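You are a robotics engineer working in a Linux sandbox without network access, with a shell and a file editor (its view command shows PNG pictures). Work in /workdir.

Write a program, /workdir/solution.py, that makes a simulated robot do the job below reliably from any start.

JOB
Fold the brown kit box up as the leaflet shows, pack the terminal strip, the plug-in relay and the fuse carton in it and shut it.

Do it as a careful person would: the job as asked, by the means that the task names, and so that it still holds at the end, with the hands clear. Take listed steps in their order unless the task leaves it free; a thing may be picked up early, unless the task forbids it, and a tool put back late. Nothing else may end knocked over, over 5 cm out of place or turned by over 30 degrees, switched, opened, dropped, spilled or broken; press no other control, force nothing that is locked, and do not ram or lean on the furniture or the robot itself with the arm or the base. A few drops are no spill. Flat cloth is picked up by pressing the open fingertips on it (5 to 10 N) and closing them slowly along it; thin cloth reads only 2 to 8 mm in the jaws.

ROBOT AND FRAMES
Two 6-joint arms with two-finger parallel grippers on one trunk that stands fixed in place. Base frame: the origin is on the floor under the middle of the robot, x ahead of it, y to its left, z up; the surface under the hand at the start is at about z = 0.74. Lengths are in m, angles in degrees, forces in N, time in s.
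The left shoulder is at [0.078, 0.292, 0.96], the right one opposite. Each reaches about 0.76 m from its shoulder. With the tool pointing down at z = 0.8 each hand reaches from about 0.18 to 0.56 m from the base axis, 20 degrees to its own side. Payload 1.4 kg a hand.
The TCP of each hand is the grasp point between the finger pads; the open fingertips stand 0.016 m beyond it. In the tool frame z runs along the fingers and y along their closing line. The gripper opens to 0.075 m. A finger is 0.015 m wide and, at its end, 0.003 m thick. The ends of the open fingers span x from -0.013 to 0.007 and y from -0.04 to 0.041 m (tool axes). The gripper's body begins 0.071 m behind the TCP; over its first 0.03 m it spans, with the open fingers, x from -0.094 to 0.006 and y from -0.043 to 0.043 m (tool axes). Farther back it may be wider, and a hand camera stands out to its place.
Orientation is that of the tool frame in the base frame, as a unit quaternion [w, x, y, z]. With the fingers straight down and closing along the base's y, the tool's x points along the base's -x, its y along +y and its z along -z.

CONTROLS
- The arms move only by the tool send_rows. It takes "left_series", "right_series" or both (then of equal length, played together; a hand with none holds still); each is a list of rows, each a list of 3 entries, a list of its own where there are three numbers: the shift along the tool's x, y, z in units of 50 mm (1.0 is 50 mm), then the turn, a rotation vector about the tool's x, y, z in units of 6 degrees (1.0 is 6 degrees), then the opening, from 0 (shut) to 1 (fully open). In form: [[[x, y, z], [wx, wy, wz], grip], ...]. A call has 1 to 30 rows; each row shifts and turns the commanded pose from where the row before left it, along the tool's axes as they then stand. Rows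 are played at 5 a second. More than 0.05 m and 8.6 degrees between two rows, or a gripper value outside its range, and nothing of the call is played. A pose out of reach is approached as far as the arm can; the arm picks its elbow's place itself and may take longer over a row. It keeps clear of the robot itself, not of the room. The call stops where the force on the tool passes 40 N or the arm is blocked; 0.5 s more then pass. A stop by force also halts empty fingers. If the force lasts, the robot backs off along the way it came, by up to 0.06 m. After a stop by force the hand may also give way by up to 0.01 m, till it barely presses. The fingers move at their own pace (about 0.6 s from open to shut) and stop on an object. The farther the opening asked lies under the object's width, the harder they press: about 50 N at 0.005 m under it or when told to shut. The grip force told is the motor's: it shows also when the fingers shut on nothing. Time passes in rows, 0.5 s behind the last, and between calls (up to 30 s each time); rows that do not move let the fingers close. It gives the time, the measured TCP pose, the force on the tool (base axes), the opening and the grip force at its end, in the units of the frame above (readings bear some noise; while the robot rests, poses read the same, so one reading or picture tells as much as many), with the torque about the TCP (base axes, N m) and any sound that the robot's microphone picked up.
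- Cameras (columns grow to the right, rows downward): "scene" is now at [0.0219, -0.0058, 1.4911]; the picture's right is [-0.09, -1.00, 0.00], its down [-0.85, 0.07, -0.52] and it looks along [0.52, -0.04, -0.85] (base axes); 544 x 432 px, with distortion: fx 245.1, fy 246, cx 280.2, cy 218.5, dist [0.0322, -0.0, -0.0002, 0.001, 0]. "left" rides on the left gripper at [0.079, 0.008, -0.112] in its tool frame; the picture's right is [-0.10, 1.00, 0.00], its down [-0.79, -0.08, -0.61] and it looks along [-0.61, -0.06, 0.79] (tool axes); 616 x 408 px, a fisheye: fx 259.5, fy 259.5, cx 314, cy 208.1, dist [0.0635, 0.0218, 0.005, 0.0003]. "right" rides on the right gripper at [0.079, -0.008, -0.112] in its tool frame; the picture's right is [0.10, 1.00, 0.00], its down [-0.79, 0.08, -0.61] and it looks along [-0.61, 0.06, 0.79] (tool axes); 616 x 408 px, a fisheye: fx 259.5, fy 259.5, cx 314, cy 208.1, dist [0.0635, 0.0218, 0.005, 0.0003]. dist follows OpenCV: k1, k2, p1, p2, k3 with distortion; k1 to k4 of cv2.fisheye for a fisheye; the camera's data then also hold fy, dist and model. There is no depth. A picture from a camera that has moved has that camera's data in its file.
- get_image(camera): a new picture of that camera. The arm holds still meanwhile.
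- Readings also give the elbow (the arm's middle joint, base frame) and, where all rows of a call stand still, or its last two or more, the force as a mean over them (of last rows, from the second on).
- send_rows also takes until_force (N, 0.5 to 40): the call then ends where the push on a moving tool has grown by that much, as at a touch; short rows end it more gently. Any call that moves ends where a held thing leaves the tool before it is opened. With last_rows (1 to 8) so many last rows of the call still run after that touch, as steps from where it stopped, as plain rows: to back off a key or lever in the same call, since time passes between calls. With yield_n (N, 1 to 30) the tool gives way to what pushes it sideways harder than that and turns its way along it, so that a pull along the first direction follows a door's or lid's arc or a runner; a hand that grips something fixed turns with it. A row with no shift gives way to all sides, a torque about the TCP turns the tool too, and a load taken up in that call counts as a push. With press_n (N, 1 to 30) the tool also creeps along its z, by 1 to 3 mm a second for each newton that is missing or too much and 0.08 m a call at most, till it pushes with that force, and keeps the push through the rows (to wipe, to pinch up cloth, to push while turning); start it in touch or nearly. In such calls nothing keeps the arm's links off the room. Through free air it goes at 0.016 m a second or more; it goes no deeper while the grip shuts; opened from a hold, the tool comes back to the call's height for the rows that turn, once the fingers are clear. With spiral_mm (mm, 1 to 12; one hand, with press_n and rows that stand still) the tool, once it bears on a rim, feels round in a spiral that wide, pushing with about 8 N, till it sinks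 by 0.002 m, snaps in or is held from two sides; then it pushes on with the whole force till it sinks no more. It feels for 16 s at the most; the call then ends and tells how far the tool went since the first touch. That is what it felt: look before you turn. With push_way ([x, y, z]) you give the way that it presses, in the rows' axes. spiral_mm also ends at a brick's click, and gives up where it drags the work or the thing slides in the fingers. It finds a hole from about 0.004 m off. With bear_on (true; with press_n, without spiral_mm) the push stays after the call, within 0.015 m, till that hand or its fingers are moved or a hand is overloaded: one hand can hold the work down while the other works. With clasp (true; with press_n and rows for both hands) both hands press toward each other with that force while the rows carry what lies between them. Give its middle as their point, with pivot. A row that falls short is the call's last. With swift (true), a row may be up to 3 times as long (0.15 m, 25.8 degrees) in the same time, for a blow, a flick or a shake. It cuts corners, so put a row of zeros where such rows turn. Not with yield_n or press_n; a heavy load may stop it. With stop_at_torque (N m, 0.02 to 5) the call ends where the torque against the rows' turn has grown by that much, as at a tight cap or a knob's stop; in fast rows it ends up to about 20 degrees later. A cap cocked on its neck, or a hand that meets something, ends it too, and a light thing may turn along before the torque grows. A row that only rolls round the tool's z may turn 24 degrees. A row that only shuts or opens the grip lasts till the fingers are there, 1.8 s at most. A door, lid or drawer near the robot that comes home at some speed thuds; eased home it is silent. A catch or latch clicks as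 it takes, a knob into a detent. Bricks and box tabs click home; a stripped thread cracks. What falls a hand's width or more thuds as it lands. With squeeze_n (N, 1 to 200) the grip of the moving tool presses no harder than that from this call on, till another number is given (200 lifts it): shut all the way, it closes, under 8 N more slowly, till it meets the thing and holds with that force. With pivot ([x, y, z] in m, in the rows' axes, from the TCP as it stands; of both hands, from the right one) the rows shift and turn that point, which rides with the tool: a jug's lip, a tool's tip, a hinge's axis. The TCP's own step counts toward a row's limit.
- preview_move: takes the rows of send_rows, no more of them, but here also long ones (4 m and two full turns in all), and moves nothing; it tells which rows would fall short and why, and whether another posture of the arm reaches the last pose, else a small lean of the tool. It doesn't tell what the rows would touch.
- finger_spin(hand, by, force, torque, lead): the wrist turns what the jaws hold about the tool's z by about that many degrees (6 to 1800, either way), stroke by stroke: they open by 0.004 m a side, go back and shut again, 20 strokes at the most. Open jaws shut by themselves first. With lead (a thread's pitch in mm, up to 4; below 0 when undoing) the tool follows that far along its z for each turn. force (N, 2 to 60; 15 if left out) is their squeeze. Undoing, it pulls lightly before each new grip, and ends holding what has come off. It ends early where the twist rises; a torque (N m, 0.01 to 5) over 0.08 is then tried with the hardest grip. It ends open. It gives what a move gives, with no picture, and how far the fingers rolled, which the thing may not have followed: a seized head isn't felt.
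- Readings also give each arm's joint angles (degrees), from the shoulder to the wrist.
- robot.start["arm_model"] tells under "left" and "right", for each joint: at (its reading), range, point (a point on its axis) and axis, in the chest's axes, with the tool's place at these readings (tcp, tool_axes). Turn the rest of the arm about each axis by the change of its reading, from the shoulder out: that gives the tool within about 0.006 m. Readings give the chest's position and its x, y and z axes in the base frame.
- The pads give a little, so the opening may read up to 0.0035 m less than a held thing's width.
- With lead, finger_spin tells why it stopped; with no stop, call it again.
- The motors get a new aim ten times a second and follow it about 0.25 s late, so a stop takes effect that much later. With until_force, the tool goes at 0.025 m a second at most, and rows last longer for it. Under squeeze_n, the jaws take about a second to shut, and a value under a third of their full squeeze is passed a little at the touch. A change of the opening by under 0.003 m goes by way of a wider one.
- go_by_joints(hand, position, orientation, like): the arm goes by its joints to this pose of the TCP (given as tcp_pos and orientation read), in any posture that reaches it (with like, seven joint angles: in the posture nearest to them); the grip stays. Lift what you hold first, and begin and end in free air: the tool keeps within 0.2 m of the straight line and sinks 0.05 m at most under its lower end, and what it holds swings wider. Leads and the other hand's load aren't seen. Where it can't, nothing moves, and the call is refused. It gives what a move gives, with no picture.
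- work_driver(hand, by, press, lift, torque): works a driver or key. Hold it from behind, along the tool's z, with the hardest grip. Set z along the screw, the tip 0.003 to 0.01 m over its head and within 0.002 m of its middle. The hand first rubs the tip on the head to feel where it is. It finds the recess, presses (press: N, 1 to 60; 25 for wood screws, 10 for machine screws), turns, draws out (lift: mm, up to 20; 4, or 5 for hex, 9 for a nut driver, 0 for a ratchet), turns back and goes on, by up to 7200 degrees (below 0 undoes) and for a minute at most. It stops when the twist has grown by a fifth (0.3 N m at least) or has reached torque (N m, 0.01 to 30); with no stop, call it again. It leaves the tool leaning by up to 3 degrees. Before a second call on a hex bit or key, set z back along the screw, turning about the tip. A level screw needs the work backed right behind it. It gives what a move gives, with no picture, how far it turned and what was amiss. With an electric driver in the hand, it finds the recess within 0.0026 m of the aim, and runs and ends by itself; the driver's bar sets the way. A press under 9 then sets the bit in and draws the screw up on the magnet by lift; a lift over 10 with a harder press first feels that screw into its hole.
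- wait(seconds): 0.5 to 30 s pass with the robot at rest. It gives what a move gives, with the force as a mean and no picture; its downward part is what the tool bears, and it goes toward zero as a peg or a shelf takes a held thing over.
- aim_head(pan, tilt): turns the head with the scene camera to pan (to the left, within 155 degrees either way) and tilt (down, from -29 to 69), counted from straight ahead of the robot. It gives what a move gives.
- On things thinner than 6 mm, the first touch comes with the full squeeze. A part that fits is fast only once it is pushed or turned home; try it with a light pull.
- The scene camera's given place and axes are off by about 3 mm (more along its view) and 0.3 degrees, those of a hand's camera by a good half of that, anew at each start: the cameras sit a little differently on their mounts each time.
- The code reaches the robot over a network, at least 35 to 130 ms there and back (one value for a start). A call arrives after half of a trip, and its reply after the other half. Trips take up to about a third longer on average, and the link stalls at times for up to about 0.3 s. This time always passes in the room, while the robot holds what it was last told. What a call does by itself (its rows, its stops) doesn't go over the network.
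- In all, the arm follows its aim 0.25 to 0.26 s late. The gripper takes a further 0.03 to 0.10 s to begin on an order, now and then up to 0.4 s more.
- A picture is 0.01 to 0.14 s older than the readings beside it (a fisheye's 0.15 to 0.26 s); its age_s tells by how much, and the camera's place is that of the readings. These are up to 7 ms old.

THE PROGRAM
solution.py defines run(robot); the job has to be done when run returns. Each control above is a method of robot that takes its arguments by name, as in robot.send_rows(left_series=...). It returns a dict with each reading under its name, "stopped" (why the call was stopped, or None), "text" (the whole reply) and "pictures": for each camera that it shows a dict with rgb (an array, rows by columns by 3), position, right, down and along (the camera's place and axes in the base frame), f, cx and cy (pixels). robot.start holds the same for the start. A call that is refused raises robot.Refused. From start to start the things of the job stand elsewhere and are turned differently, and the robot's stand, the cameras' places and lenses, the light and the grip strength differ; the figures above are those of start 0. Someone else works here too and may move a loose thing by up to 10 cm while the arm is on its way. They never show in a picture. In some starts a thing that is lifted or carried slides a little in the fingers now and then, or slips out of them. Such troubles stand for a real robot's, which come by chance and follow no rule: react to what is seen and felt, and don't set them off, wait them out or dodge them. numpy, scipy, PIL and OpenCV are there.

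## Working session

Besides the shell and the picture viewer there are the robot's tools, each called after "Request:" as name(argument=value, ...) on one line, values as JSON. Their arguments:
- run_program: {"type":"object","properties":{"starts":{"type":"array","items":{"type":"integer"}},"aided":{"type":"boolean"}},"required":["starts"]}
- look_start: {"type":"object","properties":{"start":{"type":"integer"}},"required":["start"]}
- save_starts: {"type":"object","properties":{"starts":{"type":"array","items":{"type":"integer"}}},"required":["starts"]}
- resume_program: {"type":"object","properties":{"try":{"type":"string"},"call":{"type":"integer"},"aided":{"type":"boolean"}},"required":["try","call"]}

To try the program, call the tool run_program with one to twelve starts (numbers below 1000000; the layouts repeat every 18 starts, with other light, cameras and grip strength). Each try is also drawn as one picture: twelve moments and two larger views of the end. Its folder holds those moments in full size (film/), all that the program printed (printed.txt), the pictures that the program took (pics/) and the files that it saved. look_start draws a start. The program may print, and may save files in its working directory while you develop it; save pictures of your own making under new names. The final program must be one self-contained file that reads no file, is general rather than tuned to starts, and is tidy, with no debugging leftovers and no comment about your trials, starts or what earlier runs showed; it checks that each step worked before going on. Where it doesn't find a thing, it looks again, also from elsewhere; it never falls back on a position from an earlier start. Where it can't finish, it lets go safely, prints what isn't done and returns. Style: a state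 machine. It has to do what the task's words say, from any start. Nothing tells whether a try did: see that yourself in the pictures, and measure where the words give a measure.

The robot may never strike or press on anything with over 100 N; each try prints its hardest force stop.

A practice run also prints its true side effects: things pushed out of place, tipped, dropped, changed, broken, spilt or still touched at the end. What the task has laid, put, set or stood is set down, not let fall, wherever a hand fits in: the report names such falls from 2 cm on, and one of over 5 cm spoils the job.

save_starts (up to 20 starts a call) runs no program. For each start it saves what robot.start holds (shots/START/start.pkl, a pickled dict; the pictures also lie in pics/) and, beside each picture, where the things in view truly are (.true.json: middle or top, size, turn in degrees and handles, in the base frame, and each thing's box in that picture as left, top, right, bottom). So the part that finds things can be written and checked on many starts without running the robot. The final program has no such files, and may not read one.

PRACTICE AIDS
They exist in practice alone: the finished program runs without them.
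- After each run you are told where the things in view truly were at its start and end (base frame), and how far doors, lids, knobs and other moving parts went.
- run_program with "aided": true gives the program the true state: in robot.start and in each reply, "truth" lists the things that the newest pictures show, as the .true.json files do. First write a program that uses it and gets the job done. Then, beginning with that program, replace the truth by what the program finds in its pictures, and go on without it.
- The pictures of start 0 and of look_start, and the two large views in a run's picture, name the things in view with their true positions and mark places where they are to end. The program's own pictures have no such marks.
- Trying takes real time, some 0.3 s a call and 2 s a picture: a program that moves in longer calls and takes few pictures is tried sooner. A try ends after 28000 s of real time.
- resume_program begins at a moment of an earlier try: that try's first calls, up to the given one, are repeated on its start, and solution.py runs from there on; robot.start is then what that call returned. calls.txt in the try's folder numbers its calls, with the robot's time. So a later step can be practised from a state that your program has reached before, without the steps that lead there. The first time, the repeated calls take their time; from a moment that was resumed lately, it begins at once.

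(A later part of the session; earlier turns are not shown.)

```bash
cd /workdir && cat src/close.py src/job.py src/dev.py
```

```text
# ---------------------------------------------------------------- raising the back wall and shutting the lid

LID_LOOKOUT = Lookout((20, -155, 140), sideways=True)
LID_SHUT = [dict(back=88, lid=lid, flap=85) for lid in range(78, 97, 2)]
LID_AJAR = [dict(back=back, lid=lid, flap=54) for back, lid in product(range(36, 92, 5), range(0, 76, 5))]


def lid_point(back, lid, along, out=0.0, flap=None, along_flap=0.0):
    """A point (v, z) on or off the outer face of the lid, or of its flap."""
    pitch = back + lid
    point = np.array([WALL_V, 1.4]) + 48.2 * heading(back) + along * heading(pitch)
    if flap is not None:
        pitch += flap
        point += along_flap * heading(pitch)
    return point + (1.4 + out) * heading(pitch - 90)


class Closer:
    """The folds of the back wall and the lid."""

    def __init__(self, bench):
        self.bench, self.rig, self.world = bench, bench.rig, bench.world
        self.fore, self.aft = bench.fore, bench.aft

    def pitch(self):
        """The lid's angle to the floor: 180 when it is shut."""
        return self.world.angle("back") + self.world.angle("lid")

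    def touch(self, a, point, pitch, lean, force=(0, 0)):
        """The key for shut fingertips against a face that runs through a point (v, z) at a pitch."""
        normal = heading(pitch - 90)
        v, z = point + 3 * normal * abs(normal @ [-cosd(lean), sind(lean)])
        return self.bench.key((a, v, z - 3 * sind(lean)), (0, lean), A, force=(0, *force))

    def on_lid(self, back, lid, along, push=0.0, out=0.0, forward=0.0):
        """The key for the aft hand on the lid's outer face."""
        pitch = back + lid
        lean = np.clip(50 + (110 - pitch) / 8, 46, 56)
        return self.touch(25, lid_point(back, lid, along, out), pitch, lean, push * heading(pitch + 90) - [forward, 0])

    def scoop(self):
        """Scoop up the lid by its flap and swing it over, till the back wall stands against its ears."""
        bench, hand, flap = self.bench, self.aft, self.world.angle("flap")
        hold = FrontHold(bench)

        def key(pitch, out=0.0):
            point = lid_point(0.57 * pitch, 0.43 * pitch, 153, out, flap, 14 + pitch / 30 if pitch else 12)
            return self.touch(25, point, pitch + flap, 56 - pitch / 10, 0.7 * min(pitch / 40, 1) * heading(pitch + 105))

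        bench.go(hand, bench.key((25, 345, 70), 30 * V, A))
        bench.look(hand)
        bench.go(hand, bench.key((25, 316, 9), 56 * V, A))
        self.rig.settle(hand)
        bench.go(hand, key(0, 2), *map(key, range(4, 53, 8)), pace=12)
        hold.brace(0.5)
        bench.go(hand, *map(key, range(60, 111, 10)), pace=14)
        self.rig.wait(15)
        bench.go(hand, *map(key, range(100, 49, -10)), key(44, 14), self.on_lid(34, 14, 215, out=50), pace=25)
        hold.leave()

    def back_wall(self):
        for _ in attempts(4, "the back wall does not come up"):
            if self.world.angle("back") > 25:
                break
            self.bench.take_station(CLAMP_X)
            with self.bench.checked(self.fore, LID_LOOKOUT, sweep("back", 0, 70, 2)):
                self.scoop()

    def swing_over(self):
        """Push the back wall upright and the lid over, till the wings are in the box. The aft hand stays on the lid."""
        bench, hand = self.bench, self.aft
        back, lid = self.world.angle("back"), self.world.angle("lid")
        hold = FrontHold(bench) if back + lid < 100 else None
        bench.go(hand, self.on_lid(back, lid, 215, out=50), self.on_lid(back, lid, 150, out=50), self.on_lid(back, lid, 40, out=40))
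        self.rig.settle(hand)
        stages = [(back + 12, lid + 1, 0.8), (62, 4, 1.4), (78, 7, 2), (90, 12, 2.6)]
        bench.go(hand, self.on_lid(back, lid, 32, out=3), *[self.on_lid(min(b, 90), max(l, lid), 32, push) for b, l, push in stages if b >= back + 12], pace=6)
        if hold:
            hold.brace(1)
        bench.go(hand, self.on_lid(90, max(46, lid), 32, 3.2, forward=0.5), self.on_lid(90, max(56, lid), 32, 3.8, forward=1), pace=3)
        self.rig.wait(8)
        if hold:
            hold.leave()
        self.world.expect("back", 90.5, 0.5)
        bench.go(self.fore, bench.key((10, -160, 150), -20 * V, A))
        bench.gauge(self.fore, LID_LOOKOUT._replace(tip=(50, -150, 120)), sweep("lid", 10, 76, 2))
        if self.world.angle("lid") < 40:
            raise Setback("the wings do not go into the box")

    def tuck(self):
        """The fore hand bends the flap in over the front wall, and the aft hand presses the lid down behind it."""
        bench, rig, fore, aft = self.bench, self.rig, self.fore, self.aft
        top = lambda lid, push=1, out=0: self.touch(10, lid_point(90, lid, 128, out), 90 + lid, -20, (0, -push))
        shove = lambda v, z, push=0.0, lift=0.0: bench.key((10, v, z), -9 * V, A, force=(0, push, lift))
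        press = lambda lid, push, forward=0: self.on_lid(90, lid, 62, push, forward=forward)
        lid = self.world.angle("lid")
        bench.go(fore, bench.key((10, -110, 185), -20 * V, A), top(lid, 0, 16))
        rig.settle(fore)
        bench.go(fore, *map(top, np.linspace(lid, 75, 5)), pace=7)
        bench.go(aft, self.on_lid(90, 73, 62, out=10), pace=8)
        rig.settle(aft)
        bench.go(aft, press(72, 2.4), pace=3)
        bench.go(fore, top(72, 0, 16), shove(-115, 105), shove(-112, 62))
        rig.settle(fore)
        self.world.expect("lid", 73, 3)
        bench.find_again(fore)
        bench.go_both({fore: [shove(-99, 62), shove(-72, 62, 4.2, 0.5)], aft: [press(72, 2.6), press(70, 3.4, 1)]}, pace=2.5, rest=1)
        push = bench.insist(fore, lambda push: shove(-72, 62, push, 0.5), Y, 4.2, 0.2, 7, 1.5)
        bench.go_both({fore: [shove(-72, 56, push, 1.5)], aft: [press(81, 7, 1)]}, pace=1, rest=1)
        weight = bench.insist(aft, lambda push: press(83, push, 1), -Z, 7, 0.7, 22, 1.0)
        if bench.lag(aft, -Z) > 3:
            raise Setback("the flap does not go in")
        bench.go_both({fore: [shove(-73, 60), shove(-76, 90), shove(-110, 120)], aft: [press(84, min(weight, 7))]}, pace=6)
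        bench.gauge(fore, None, LID_SHUT + [dict(back=88, lid=lid, flap=flap) for lid, flap in product(range(66, 92, 3), (0, 15, 30, 45))])
        if self.world.angle("flap") < 60:
            raise Setback("the flap is outside the box")

    def press_flush(self):
        """With one finger on the front wall as a stop, the other presses the lid level with it."""
        bench, hand = self.bench, self.fore
        key = lambda z, push=0: bench.key((10, -78, z), -8 * V, A, 16, -V, -push * Z)
        bench.go(hand, key(85))
        self.rig.settle(hand)
        bench.go(hand, key(66), key(58, 3), key(51, 10), pace=3, rest=2)
        self.rig.wait(5)
        if self.rig.arms[self.aft].load[:3].any():
            off = self.on_lid(90, 88, 62)
            bench.go(self.aft, off, moved(off, -70 * off[0][:3, 2]))
        bench.go(hand, key(52), key(70), key(110), pace=8)

    def shut(self):
        """Shut the lid, and see that it stays shut with the hands off the box."""
        for _ in attempts(4, "the lid does not stay shut"):
            if self.pitch() > 177:
                break
            with self.bench.checked(self.fore, LID_LOOKOUT, LID_SHUT + LID_AJAR):
                if self.pitch() < 165:
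                    self.swing_over()
                    self.tuck()
                self.press_flush()
                self.bench.stand_by()
                self.rig.wait(10)


# ---------------------------------------------------------------- the job

class Job:
    """The state machine. Each state does its step, checks it and names the next state. After a setback the hands
    withdraw, the box is found again, and the state is entered anew."""

    STEPS = {"survey": "finding the box and the parts", "clear": "clearing the work area", "sides": "raising the sides",
             "ears": "folding the ears in", "front": "raising and locking the front wall", "lid_creases": "creasing the wings and the flap",
             "back_wall": "raising the back wall", "pack": "packing the parts", "shut": "shutting the lid"}

    def __init__(self, robot):
        self.rig = Rig(robot)
        self.world = self.rig.world
        self.bench = self.folder = self.packer = self.closer = None

    def find_box(self, turns):
        """Find the box with the head camera. Gives the picture."""
        rig, world = self.rig, self.world
        for pan, tilt in ((0, 60), (15, 54), (-15, 66)):
            rig.note(rig.robot.aim_head(pan=pan, tilt=tilt))
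            picture = rig.picture("scene")
            place, match = rig.top_view("scene", picture, 0, 5).find_box(world.box(), world.angles(), turns)
            if match > 0.4:
                world.reset(BOX, place, [6, 6, 4])
                world.track("scene", picture, rig.reply, (6, 4, 3, 3))
                return picture
        raise Setback("the box is nowhere to be seen")

    def survey(self):
        """Find the blank, the parts and the free table, and let each hand learn its errors from the blank."""
        rig, world = self.rig, self.world
        rig.retire(*HANDS)
        picture = self.find_box(range(0, 360, 5))
        tops, view = rig.top_view("scene", picture, PART_HEIGHT, 2.5), rig.top_view("scene", picture, 0, 5)
        parts = {name: tops.find_part(name) for name in PART_SIZE}
        loose = distance_to_blank(world.box(), view.places) < 15
        for part in parts.values():
            if part.fit:
                loose |= np.linalg.norm(view.places - part.place, axis=-1) < 65
        self.bench = bench = Bench(rig, Table(view, loose))
        self.folder, self.packer, self.closer = Folder(bench), Packer(bench, parts), Closer(bench)
        for hand, v in ((bench.fore, -30), (bench.aft, 150)):
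            for twist, height in ((0, 170), (40, 110), (-40, 110)):
                rig.travel(hand, rig.vantage(hand, apply(world.box(), (0, v, 0))[:2], height, twist))
                if world.track(hand, rig.picture(hand), rig.reply, (32, 24, 16, 12, 8, 5, 3, 3)) < 0.5:
                    raise Setback("a hand's camera does not find the blank")
            rig.retire(hand)
        return "clear"

    def clear(self):
        self.packer.clear()
        return "sides"

    def sides(self):
        self.folder.sides()
        return "ears"

    def ears(self):
        self.folder.ears(-1, 146, 70)
        self.folder.ears(1, 158, 80)
        return "front"

    def front(self):
        self.folder.front()
        return "lid_creases"

    def lid_creases(self):
        """The wings and the flap are creased while the lid still lies on the table."""
        self.folder.wings()
        self.folder.flap()
        self.folder.ears(1, 160, 87)
        return "back_wall"

    def back_wall(self):
        self.closer.back_wall()
        return "pack"

    def pack(self):
        self.packer.pack()
        return "shut"

    def shut(self):
        self.closer.shut()
        return "done"

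    def recover(self, state):
        """Find the box again, and measure the creases that the state was working on."""
        if state != "survey":
            self.find_box(range(-40, 41, 4))
            self.bench.reassess()

    def run(self, state="survey"):
        setbacks, upset = Counter(), False
        while state != "done":
            try:
                if upset:
                    self.recover(state)
                state, upset = getattr(self, state)(), False
            except (Setback, self.rig.robot.Refused) as trouble:
                setbacks[state] += 1
                upset = True
                print(f"Setback while {self.STEPS[state]}: {trouble}")
                self.rig.withdraw()
                if setbacks[state] > 6:
                    left = list(self.STEPS)[list(self.STEPS).index(state):]
                    print("Not done:", "; ".join(self.STEPS[step] for step in left))
                    return
        self.rig.retire(*HANDS)
        print("The box is folded, packed and shut.")


def run(robot):
    Job(robot).run()
# ---- development helpers (not part of the final program)
import pickle, time, base64, zlib, traceback
np.set_printoptions(suppress=True, linewidth=200, precision=1)
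TN = {"front": "front wall", "top": "wall top", "inner": "inner wall", "back": "back wall", "lid": "lid", "flap": "lid flap"}
for s_, w_ in ((1, "right"), (-1, "left")):
    TN.update({("side", s_): w_ + " side", ("front ear", s_): w_ + " front ear", ("back ear", s_): w_ + " back ear", ("wing", s_): w_ + " lid wing"})
SH = {n: (n if isinstance(n, str) else ''.join(w[0] for w in n[0].split()) + ('+' if n[1] > 0 else '-')) for n in TN}
FIX = False
D = type("D", (), dict(gauge=None, job=None, state=None, n=0, t=0, truth=None, pics=0, data=None, told={}, checks={}, samples=[], out=None, t0=time.time()))
_print = print


def print(*a):
    if D.out is None: D.out = open("log.txt", "w")
    _print(*a, file=D.out); D.out.flush()
    if str(a[0]).startswith(("Setback", "Not done", "The ", "Trace")): _print(f"#{D.n}", *a)


class Spy:
    def __init__(self, robot):
        self.r, self.start, self.Refused = robot, robot.start, robot.Refused

    def __getattr__(self, name):
        def call(**k):
            out = getattr(self.r, name)(**k)
            D.n += 1; D.t = out.get("time", D.t)
            if name == "get_image":
                D.pics += 1; D.truth = out.get("truth"); D.data = out["pictures"][k["camera"]]
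            if out.get("stopped"): print("   !! call", D.n, "stopped", out["stopped"])
            if out.get("heard"): print("   !! call", D.n, "heard", out["heard"])
            if "out of reach" in out.get("text", ""): print("   !! call", D.n, [l for l in out["text"].split("\n") if "out of reach" in l][0][:220])
            return out
        return call


def true_state():
    T = {t["name"]: t for t in D.truth or []}
    return T.get("brown kit box"), {n: T["brown kit box " + m]["now"] for n, m in TN.items() if "brown kit box " + m in T}, T


def compare(world):
    b, a, _ = true_state()
    if not b: return f"box {world.x[BOX]} " + ' '.join(f"{SH[n]} {v:.0f}" for n, v in world.angles().items() if abs(v - D.told.get(n, 0)) > 1.5 and not D.told.update({n: v}))
    e = world.x[BOX] - [b["centre"][0] * 1000, b["centre"][1] * 1000, b["yaw"]]; e[2] = wrap(e[2])
    out = f"box {b['centre'][0] * 1000:.0f},{b['centre'][1] * 1000:.0f},{b['yaw']:.0f} err {e}"
    for n, v in a.items():
        if abs(v - D.told.get(n, 0)) > 1.5 or abs(v - world.angle(n)) > 2.5:
            out += f" {SH[n]} {v:.0f}({world.angle(n) - v:+.0f}){'!!' if abs(v - world.angle(n)) > 5 else ''}"; D.told[n] = v
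    return out


def where(label, *hands):
    b = D.job.bench; rig = b.rig; B = rig.world.box()
    for h in hands:
        tip = rig.arms[h].load[3:] if rig.arms[h].load[3:].any() else TIP
        at = apply(inverse(B) @ rig.tool(h), tip) * b.mirror; aim = apply(inverse(B) @ rig.arms[h].aim, tip) * b.mirror
        print(f"  #{D.n} {label} {h[0]} tip", at, "off", at - aim, "gap", round(rig.gap(h), 1), "q", np.round(rig.joints(h)).astype(int))


def snap(cam, label=""):
    D.job.rig.robot.get_image(camera=cam); b, a, _ = true_state()
    print(f"  #{D.n} snap {label} p{D.pics}", b and (b["centre"][:2], b["yaw"]), {SH[n]: round(v) for n, v in a.items() if abs(v - D.told.get(n, 0)) > 1.5})
    D.told.update(a)


def checkpoint():
    j = D.job; rig = j.rig
    if not j.bench: return
    D.checks[D.n] = pickle.dumps(dict(n=D.n, state=D.state, x=j.world.x, cov=j.world.cov, arms={h: a.__dict__ for h, a in rig.arms.items()}, clicks=rig.clicks, told=D.told,
                                      parts={n: tuple(p) for n, p in j.packer.parts.items()}, near=j.bench.near))
    D.checks["table"] = j.bench.table.__dict__
    D.checks["start"] = dict({k: v for k, v in rig.robot.start.items() if k not in ("pictures", "truth")},
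                             pictures={h: dict(rig.robot.start["pictures"][h], rgb=np.zeros((9, 9, 3), np.uint8)) for h in HANDS})
    pickle.dump(D.checks, open("checks.pkl", "wb"))


def brief(a):
    if isinstance(a, (float, np.floating)): return f"{a:.0f}"
    if isinstance(a, np.ndarray): return str(np.round(a)) if a.size < 4 else ''
    if isinstance(a, dict): return ','.join(SH.get(k, k) for k in a)
    return str(a) if isinstance(a, (str, int, tuple)) else ''


def watch(cls, name, before=None, after=None):
    f = getattr(cls, name)

    def g(self, *a, **k):
        if before: before(self, name, a, k)
        try: return f(self, *a, **k)
        finally:
            if after: after(self, name, a, k)
    setattr(cls, name, g)


def enter(self, name, a, k):
    if isinstance(self, Job): D.state = name
    checkpoint(); print(f"{'==' if isinstance(self, Job) else '>'} #{D.n} t{D.t:.0f} r{time.time() - D.t0:.0f} {name}", *map(brief, a))


def remember(self, name, a, k):
    D.before = (self.world.x.copy(), self.world.cov.copy())


def looked(self, name, a, k):
    w = self.world
    D.samples.append(dict(name=name, a=a, k=k, x=D.before[0], cov=D.before[1], after=w.x.copy(), n=D.n, pic=D.pics, truth=D.truth, near=self.near,
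                          data={k: v for k, v in D.data.items() if k != "rgb"}, reply={k: v for k, v in self.rig.reply.items() if k not in ("pictures", "truth", "text")}))
    if D.gauge is None: print(f"  #{D.n} p{D.pics} {name} {a[0][0]} {D.share:.2f}", compare(w))


def gauged(self, name, a, k):
    w = self.world; views = D.samples[D.gauge:]; D.gauge = None
    if views: views[-1].update(gauge=a, views=len(views), result=w.x.copy())
    print(f"  #{D.n} p{D.pics} gauge {a[0][0]} {D.share:.2f}", compare(w))
    if FIX:
        for n, v in true_state()[1].items():
            if abs(v - w.angle(n)) > FIX: w.expect(n, v, 0.5); print("   FIXED", SH[n])


def sighted(self, name, a, k):
    part = a[1] if name == "sight" else a[0]; p = self.parts[part]; t = true_state()[2].get(part)
    print(f"  #{D.n} p{D.pics} {name} {part} fit {p.fit:.2f}", p.place, p.yaw, *([f"true {np.array(t['centre']) * 1000} {t['yaw']} tilt {t['tilt']}"] if t else []))


_track = World.track


def track(self, *a, **k):
    D.share = _track(self, *a, **k)
    if D.state == "survey" or a[0] == "scene": print(f"  #{D.n} p{D.pics} track {a[0]} {D.share:.2f}", compare(self))
    return D.share


World.track = track
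D.calls = []
_note = Rig.note


def note(self, reply):
    _note(self, reply)
    T = {t["name"]: t for t in reply.get("truth") or []}
    import sys
    f, names = sys._getframe(1), []
    while f and len(names) < 4:
        names += [f.f_code.co_name] * (f.f_code.co_name not in ("g", "play", "<lambda>", "go", "go_both")); f = f.f_back
    rec = dict(n=D.n, t=D.t, where=names, box=self.world.box(), near=D.job.bench and D.job.bench.near,
               true={SH[n]: T["brown kit box " + m]["now"] for n, m in TN.items() if "brown kit box " + m in T}, tbox=T.get("brown kit box"), stop=reply.get("stopped"), heard=reply.get("heard"))
    for h, a in self.arms.items():
        rec[h] = dict(aim=a.aim, load=a.load, gapcmd=a.gap, way=a.way.copy(), drag=a.drag.copy(), tool=self.tool(h), gap=self.gap(h), force=reply[h + "_force"],
                      grip=reply[h + "_gripper_force"], q=self.joints(h), qaim=self.joints_for(h, a.aim), qcmd=self.world.chains[h].solve(a.command)[0])
    D.calls.append(rec)


Rig.note = note
for n_ in list(Job.STEPS) + ["recover"]: watch(Job, n_, enter if n_ != "recover" else None)
for c_, names_ in ((Folder, "prise clamp stroke ear raise_front roll_front"), (Bench, "shift"), (Packer, "take park insert"),
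                   (Closer, "scoop swing_over tuck press_flush")):
    for n_ in names_.split(): watch(c_, n_, enter)
for n_ in ("look", "find_again"): watch(Bench, n_, remember, looked)
watch(Bench, "gauge", lambda self, *a: setattr(D, "gauge", len(D.samples)), gauged)
for n_ in ("sight", "search"): watch(Packer, n_, None, sighted)


def begin(robot):
    spy = Spy(robot)
    if "RESUME" not in globals():
        D.job = Job(spy); return "survey"
    c, table, spy.start = pickle.loads(zlib.decompress(base64.b64decode(RESUME))); c = pickle.loads(c)
    D.job = j = Job(spy); D.n, D.told, D.state = c["n"], c["told"], c["state"]
    j.world.x, j.world.cov, j.rig.clicks = c["x"], c["cov"], c["clicks"]
    for h, a in c["arms"].items(): j.rig.arms[h].__dict__.update(a)
    t = Table.__new__(Table); t.__dict__.update(table); j.bench = b = Bench(j.rig, t)
    j.folder, j.packer, j.closer = Folder(b), Packer(b, {n: Sighting(*p) for n, p in c["parts"].items()}), Closer(b)
    j.rig.reply = robot.start if "left_tcp_pos" in robot.start else spy.wait(seconds=0.5)
    return c["state"]


def stop_at(name):
    setattr(Job, name, lambda self: (enter(self, name, (), {}), "done")[1])


def main(job, state):
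    job.run(state)


def run(robot):
    try:
        state = begin(robot); main(D.job, state)
    except Exception:
        print(traceback.format_exc()[-1200:])
    for s in D.samples:
        if "gauge" in s: s["gauge"] = (s["gauge"][0], None, *s["gauge"][2:])
    pickle.dump(D.samples, open("samples.pkl", "wb")); pickle.dump(D.calls, open("calls.pkl", "wb"))
    print(f"end #{D.n} t{D.t:.0f} r{time.time() - D.t0:.0f} cpu {time.process_time():.0f}")
```

```bash
cd /workdir && cat src/pack.py src/world.py
```

```text
# ---------------------------------------------------------------- moving the parts

GRIP = 9 * Z  # the point of the tool at which a part's middle is held
PACK_LEAN = 15
CARRY_HEIGHT, OVER_WALL = 35.0, 68.0


def backed(pose, distance):
    return shifted(pose, -distance * pose[:3, 2])


def distance_to(point, low, high):
    return np.linalg.norm(point - np.clip(point, low, high), axis=-1)


def distance_to_blank(box, places):
    return distance_to((places - box[:2, 3]) @ box[:2, :2], (-SIDE_EDGE, -INNER_EDGE), (SIDE_EDGE, FLAP_EDGE))


class Packer:
    """Finds the parts, moves them off the work area and sets them into the box."""

    def __init__(self, bench, parts):
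        self.bench, self.rig, self.world, self.parts = bench, bench.rig, bench.world, parts
        self.row = {}

    def sight(self, hand, name, place, floor=0.0):
        """Look for a part near a place, from where the hand is."""
        self.rig.settle(hand)
        part = self.rig.top_view(hand, self.rig.picture(hand), PART_HEIGHT + floor, 1.25, place, (300, 300)).find_part(name)
        self.parts[name] = part
        return part

    def search(self, name):
        """Look for a part with the head camera, then with each hand's camera from several places."""
        self.rig.retire(*HANDS)
        best = self.rig.top_view("scene", self.rig.picture("scene"), PART_HEIGHT, 2.5).find_part(name)
        for hand, place in product(HANDS, [(470, 420), (300, 450), (540, 260)]):
            if best.fit > 0.55:
                break
            self.rig.travel(hand, self.rig.vantage(hand, np.multiply(place, (1, self.world.chains[hand].side)), 230))
            best = max(best, self.rig.top_view(hand, self.rig.picture(hand), PART_HEIGHT, 2.5).find_part(name), key=lambda part: part.fit)
            self.rig.retire(hand)
        if best.fit < 0.3:
            raise Setback(f"the {name} is nowhere to be seen")
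        self.parts[name] = best

    def ease(self, hand, grasp):
        return min(self.rig.ease(hand, pose) for pose in (grasp, backed(grasp, 70), shifted(grasp, CARRY_HEIGHT * Z)))

    @staticmethod
    def grasp(place, yaw, lean=(0, 0), gap=60):
        """The pose that holds a part which lies at a place, with the camera toward the yaw."""
        R = turn(Z, yaw) @ pointing(lean, (1, 0))
        height = 4.5 - (TIP - GRIP) @ R[2] + abs(R[2, :2]) @ (TIP_HALF + [0, gap / 2])
        return frame(R, [*place, TABLE_Z + height] - R @ GRIP)

    def best_grasp(self, hand, part):
        """Of the grasps that the arm reaches, the one that leans most like the hand in the box."""
        leans = sorted(product(range(-21, 55, 6), range(-24, 25, 6)), key=lambda lean: abs(lean[0] - PACK_LEAN) + 3 * abs(lean[1]))
        for lean in leans:
            grasp = max((self.grasp(part.place, part.yaw + flip, lean) for flip in (0, 180)), key=lambda pose: self.ease(hand, pose))
            if self.ease(hand, grasp) > 5:
                return grasp
        raise Setback("a part lies out of reach")

    def clearance(self, place):
        """How far a place lies from where the blank and the hands will move."""
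        bench, goal = self.bench, self.bench.station(FAR_X)
        point = np.array([place[0], STATION_Y - bench.near * place[1]])
        boxes = [blend(self.world.box(), frame(turn(Z, goal[2]), (*goal[:2], TABLE_Z)), s) for s in (0, 0.25, 0.5, 0.75)]
        return min(distance_to(point, (200, -245), (bench.outer_x + 200, 370)), *[distance_to_blank(box, place) for box in boxes],
                   distance_to(point, (CLAMP_X - 80, 0), (CLAMP_X + 80, 450)))

    def in_the_way(self, name):
        """Whether a part lies in the work area, or so far off that it has to be fetched first."""
        place = self.parts[name].place
        reach = np.linalg.norm(place - self.world.chains[self.hand_for(place)].column[:2])
        return self.clearance(place) < np.hypot(*PART_SIZE[name]) / 2 + 5 or reach > 430

    @staticmethod
    def hand_for(place):
        return "left" if place[1] > 0 else "right"

    def take(self, name):
        """Find a part and lift it. Gives the hand and its grasp."""
        rig, width = self.rig, PART_SIZE[name][1]
        for _ in attempts(5, f"the {name} cannot be picked up"):
            if self.parts[name].fit < 0.3:
                self.search(name)
            place = self.parts[name].place
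            hand = self.hand_for(place)
            self.rig.retire(HANDS[hand == "left"])
            rig.travel(hand, rig.vantage(hand, place, 115), gap=FULL_GAP)
            part = self.sight(hand, name, place)
            for _ in range(3):
                if part.fit < 0.3:
                    break
                grasp, before = self.best_grasp(hand, part), part
                rig.travel(hand, backed(grasp, 70), gap=FULL_GAP)
                part = self.sight(hand, name, part.place)
                if part.fit < 0.6 or np.linalg.norm(part.place - before.place) > 20 or abs(wrap(part.yaw - before.yaw, 180)) > 25:
                    continue
                grasp = self.best_grasp(hand, part)
                rig.travel(hand, backed(grasp, 30), gap=width + 28, pace=20)
                rig.settle(hand)
                rig.travel(hand, grasp, pace=8, rest=1)
                rig.play({hand: [(grasp, 0, NO_LOAD)]}, rest=6, squeeze_n=25)
                if 15 < rig.gap(hand) < width + 8:
                    rig.travel(hand, shifted(grasp, CARRY_HEIGHT * Z), pace=12, carrying=True)
                    return hand, grasp
                rig.play({hand: [(grasp, width + 28, NO_LOAD)]}, rest=3)
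                rig.travel(hand, backed(grasp, 70), gap=FULL_GAP)
                part = self.sight(hand, name, part.place)

    def set_down(self, hand, pose, play):
        """Lower the held part until it bears, let go by a little play, and draw the fingers out."""
        rig, gap = self.rig, self.rig.gap(hand) + play
        rig.settle(hand, carrying=True)
        rig.travel(hand, shifted(pose, 6 * Z), pace=12, carrying=True)
        rig.settle(hand, carrying=True)
        rig.play({hand: [(shifted(pose, 3 * Z), 0, NO_LOAD), (pose, 0, NO_LOAD), (pose, 0, load_at(-2 * Z))]}, rest=1, carrying=True)
        rig.play({hand: [(pose, gap, NO_LOAD)]}, rest=3)
        rig.travel(hand, backed(pose, 30), pace=8)
        rig.travel(hand, backed(pose, 60), backed(pose, 80), gap=gap + 10, pace=20)

    def carry(self, hand, *poses):
        """Carry the held part low. If the arm is stopped with the part still in its jaws, it is set down on the spot."""
        try:
            self.rig.travel(hand, *poses, pace=25, carrying=True)
        except Setback:
            if self.rig.gap(hand) > 15 and "held thing" not in (self.rig.reply["stopped"] or ""):
                tool = self.rig.tool(hand)
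                self.set_down(hand, shifted(tool, (TABLE_Z + 6 - apply(tool, TIP)[2]) * Z), 15)
            raise

    def free_spot(self, hand, name, grasp):
        """Where a part is out of the way and easy to take again: the place, and the pose that sets it down there."""
        chain, radius = self.world.chains[hand], np.hypot(*PART_SIZE[name]) / 2
        others = [part.place for other, part in self.parts.items() if other != name and part.fit > 0.3]
        grip, facing = apply(grasp, GRIP), np.degrees(np.arctan2(grasp[1, 0], grasp[0, 0]))

        def rate(place):
            toward = chain.column[:2] - place
            pose = shifted(about(grip, Z, np.degrees(np.arctan2(toward[1], toward[0])) - facing) @ grasp, [*(place - grip[:2]), 0])
            margins = [self.clearance(place) - radius - 12, self.bench.table.room(place) - radius - 15, 410 - np.linalg.norm(toward),
                       3 * (self.ease(hand, pose) - 6), *[np.linalg.norm(place - other) - 105 for other in others]]
            return min(0, *margins) - 0.01 * np.linalg.norm(place - (400, 360 * chain.side)), place, pose

        return max((rate(np.array([x, y * chain.side])) for x in range(280, 540, 20) for y in range(340, 560, 20)), key=lambda spot: spot[0])[1:]

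    def park(self, hand, name, grasp):
        place, pose = self.free_spot(hand, name, grasp)
        toward = self.world.chains[hand].column[:2] - grasp[:2, 3]
        drawn_in = shifted(grasp, [*(unit(toward) * np.clip(grasp[0, 3] - 470, 0, 150)), CARRY_HEIGHT])
        self.carry(hand, drawn_in, shifted(pose, CARRY_HEIGHT * Z))
        self.set_down(hand, pose, 18)
        self.sight(hand, name, place)

    def clear(self):
        """Move the parts that lie in the way aside."""
        for name in self.parts:
            if self.parts[name].fit < 0.3:
                self.search(name)
        for name in sorted(self.parts, key=lambda name: -abs(self.parts[name].place[1])):
            for _ in attempts(4, f"the {name} is still in the way"):
                if self.parts[name].fit < 0.3:
                    self.search(name)
                if not self.in_the_way(name):
                    break
                hand, grasp = self.take(name)
                self.park(hand, name, grasp)
        self.rig.retire(*HANDS)

    def insert(self, hand, name, a):
        """Carry a part into its row of the box. The aft hand goes round the raised lid."""
        bench, world = self.bench, self.world
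        place = lambda a, v: apply(world.box(), bench.mirror * (a, v, 0))[:2]
        pose = lambda a, v, z: shifted(self.grasp(place(a, v), world.x[2] + 90 * bench.own[hand][1], (PACK_LEAN, 0)), z * Z)
        way = [(a, -160)] if hand == bench.fore else [(150, 335), (150, 10)]
        self.carry(hand, *[pose(*point, CARRY_HEIGHT) for point in way], pose(*way[-1], OVER_WALL), pose(a, 4, OVER_WALL))
        bench.look(hand, carrying=True)
        self.rig.travel(hand, pose(a, 4, OVER_WALL), carrying=True)
        self.set_down(hand, pose(a, 4, CARD), 11)
        self.sight(hand, name, place(a, 4), CARD)
        self.rig.travel(hand, *[pose(*point, 85) for point in way[::-1]], gap=FULL_GAP)

    def is_packed(self, name):
        part = self.parts[name]
        return part.fit > 0.3 and (abs(apply(inverse(self.world.box()), [*part.place, TABLE_Z])[:2]) < (76, 62)).all()

    def rows(self):
        """Where across the box each part goes. Those on the aft hand's side, which has the longer way, go nearest."""
        rows, a = {}, -64
        for name in sorted(self.parts, key=lambda name: self.parts[name].fit and self.hand_for(self.parts[name].place) == self.bench.aft):
            rows[name] = a + PART_SIZE[name][1] / 2
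            a += PART_SIZE[name][1] + 15
        return rows

    def pack(self):
        self.row = rows = self.row or self.rows()
        for name in PART_SIZE:
            for _ in attempts(5, f"the {name} is not in the box"):
                if self.parts[name].fit < 0.3:
                    self.search(name)
                if self.is_packed(name):
                    break
                hand, grasp = self.take(name)
                if abs(grasp[2, 2] + cosd(PACK_LEAN)) < 0.002 and grasp[2, 0] < 0:
                    self.insert(hand, name, rows[name])
                else:
                    self.park(hand, name, grasp)
        self.rig.retire(*HANDS)


# ---------------------------------------------------------------- what is known of the box, the arms and the cameras

TABLE_Z = 740.0
HANDS = ("left", "right")
BOX, HEAD = slice(0, 3), slice(3, 9)
OFFSET = {"left": slice(9, 15), "right": slice(15, 21)}
PLAY = {"left": slice(21, 27), "right": slice(27, 33)}
MOUNT = {"left": slice(33, 36), "right": slice(36, 39)}
CREASE = {name: 39 + i for i, name in enumerate(CREASES)}
PLAY_SPREAD = np.array([0.25, 0.2, 0.3, 0.35, 0.3, 0.3])


class World:
    """A Kalman filter over the box's place, its crease angles and the errors of the arms and cameras."""

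    def __init__(self, start):
        self.chains = {hand: Chain(start, hand) for hand in HANDS}
        self.mounts = {hand: inverse(read_pose(start, hand)) @ Picture(start["pictures"][hand]).pose for hand in HANDS}
        self.x = np.zeros(39 + len(CREASES))
        spread = np.full(len(self.x), 0.05)
        spread[HEAD] = [0.3, 0.3, 0.3, 4, 4, 5]
        for hand in HANDS:
            spread[OFFSET[hand]] = [0.8, 1.0, 1.5, 2.5, 2.5, 2.5]
            spread[PLAY[hand]] = PLAY_SPREAD
            spread[MOUNT[hand]] = [1.0, 1.0, 0.5]
        self.cov = np.diag(spread ** 2)

    def reset(self, index, value, spread):
        self.x[index] = value
        self.cov[index, :] = self.cov[:, index] = 0
        k = np.arange(len(self.x))[index]
        self.cov[k, k] = np.square(spread)

    def loosen(self, shift, yaw):
        """Allow for the box having moved."""
        self.cov[BOX, BOX] += np.diag(np.square([shift, shift, yaw]))

    def expect(self, name, angle, spread=0.05):
        self.reset(CREASE[name], angle, spread)

    def doubt(self, names, spread):
        """Allow for creases having turned."""
        for name in names:
            self.cov[CREASE[name], CREASE[name]] += spread ** 2

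    def angle(self, name):
        return self.x[CREASE[name]]

    def angles(self, x=None):
        return {name: (self.x if x is None else x)[i] for name, i in CREASE.items()}

    def box(self, x=None):
        a, b, yaw = (self.x if x is None else x)[BOX]
        return frame(turn(Z, yaw), (a, b, TABLE_Z))

    def offset(self, hand, x=None):
        """How far an arm's joints truly stand from their readings."""
        x = self.x if x is None else x
        return x[OFFSET[hand]] + x[PLAY[hand]]

    def error(self, hand, q, x=None):
        """The rigid map from the pose that is read at joint angles q to the true pose."""
        chain = self.chains[hand]
        return chain.links(q + self.offset(hand, x))[2] @ inverse(chain.links(q)[2])

    def tool(self, hand, reply, x=None):
        return self.error(hand, np.array(reply[hand + "_joint angles"])[JOINTS], x) @ read_pose(reply, hand)

    def eye(self, camera, picture, reply, x=None):
        """A camera's true pose in the base frame."""
        x = self.x if x is None else x
        if camera == "scene":
            return picture.pose @ frame(from_rotvec(x[HEAD][:3]), x[HEAD][3:])
        q = np.array(reply[camera + "_joint angles"])[JOINTS]
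        return self.error(camera, q, x) @ shifted(picture.pose, read_pose(reply, camera)[:3, :3] @ x[MOUNT[camera]])

    def hide_arms(self, camera, picture, reply):
        eye = self.eye(camera, picture, reply)
        blot(picture, eye, [TRUNK], 1)
        for hand in HANDS:
            parts = hand_parts(1000 * reply[hand + "_finger_gap"])
            if hand == camera:
                blot(picture, self.mounts[hand], parts, 4)
                continue
            tool = self.tool(hand, reply)
            joints = self.chains[hand].links(np.array(reply[hand + "_joint angles"])[JOINTS])[0]
            cube = box_points(*[(-30, 30)] * 3)
            parts = [apply(tool, part) for part in parts + CAMERA_PARTS]
            parts += [np.vstack([a + cube, b + cube]) for a, b in zip(joints[1:4], joints[2:5])]
            blot(picture, eye, parts, 3)

    def measure(self, views, guesses):
        """Set some creases to the guess that the views bear out best, and refine it."""
        support = lambda guess: sum(view.support({**self.angles(), **guess}) for view in views)
        best = max(guesses, key=support)
        for span in (6, 2) if len(best) > 1 else (3,):
            for name in list(best):
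                best = max(({**best, name: best[name] + span * step} for step in sorted(np.linspace(-1, 1, 9), key=abs)), key=support)
        for name, angle in best.items():
            self.expect(name, angle, 0.8)

    def track(self, camera, picture, reply, reaches=(12, 8, 5, 3, 3), skip=()):
        """Fit the state to a picture's edges, but for the panels that ride on the creases to skip.
        Gives the share of the model's edges that it found."""
        if camera != "scene":
            self.reset(PLAY[camera], 0, PLAY_SPREAD)
        own = [HEAD] if camera == "scene" else [OFFSET[camera], PLAY[camera], MOUNT[camera]]
        rigid = np.concatenate([np.arange(len(self.x))[s] for s in [BOX] + own])
        prior = np.linalg.inv(self.cov)
        x = self.x.copy()
        for reach in reaches:
            eye = inverse(self.box(x)) @ self.eye(camera, picture, reply, x)
            edges = visible_edges(picture, eye, self.angles(x))
            normals, offsets, strengths, seen = find_edges(picture, eye, edges, reach)
            seen &= ~riding(skip)[EDGE_PANEL[edges["k"]]]
            k = seen & (strengths > 6)
            points, offsets, panel = edges["points"][k], offsets[k], EDGE_PANEL[edges["k"][k]]
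            local = apply(inverse(eye), points)
            slope = np.stack([np.sum((picture.pixels(local + 0.1 * a) - picture.pixels(local)) * normals[k], 1) * 10 for a in np.eye(3)], 1)
            J = np.zeros((len(points), len(x)))
            for i in rigid:
                y = x.copy()
                y[i] += 0.01
                moved = apply(inverse(self.eye(camera, picture, reply, y)) @ self.box(y), points)
                J[:, i] = np.sum((moved - local) * slope, 1) * 100
            for name, i in CREASE.items():
                parent, (u, v), axis, _ = PANELS[name]
                F = edges["frames"][parent]
                motion = np.radians(np.cross(F[:3, :3] @ axis, points - apply(F, [u, v, CARD / 2]))) @ eye[:3, :3]
                J[:, i] = np.sum(motion * slope, 1) * CARRIES[name][panel]
            step = np.zeros(len(x))
            for _ in range(6):
                misses = offsets - J @ step
                weights = 1 / (1 + (4 * misses / reach) ** 2) / (0.5 * reach) ** 2
                information = J.T @ (J * weights[:, None]) + prior
                step = np.linalg.solve(information, J.T @ (weights * offsets) + prior @ (self.x - x))
            x += step
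        self.x, self.cov = x, np.linalg.inv(information)
        return np.sum(abs(misses) < 1.2) / max(seen.sum(), 1)
```

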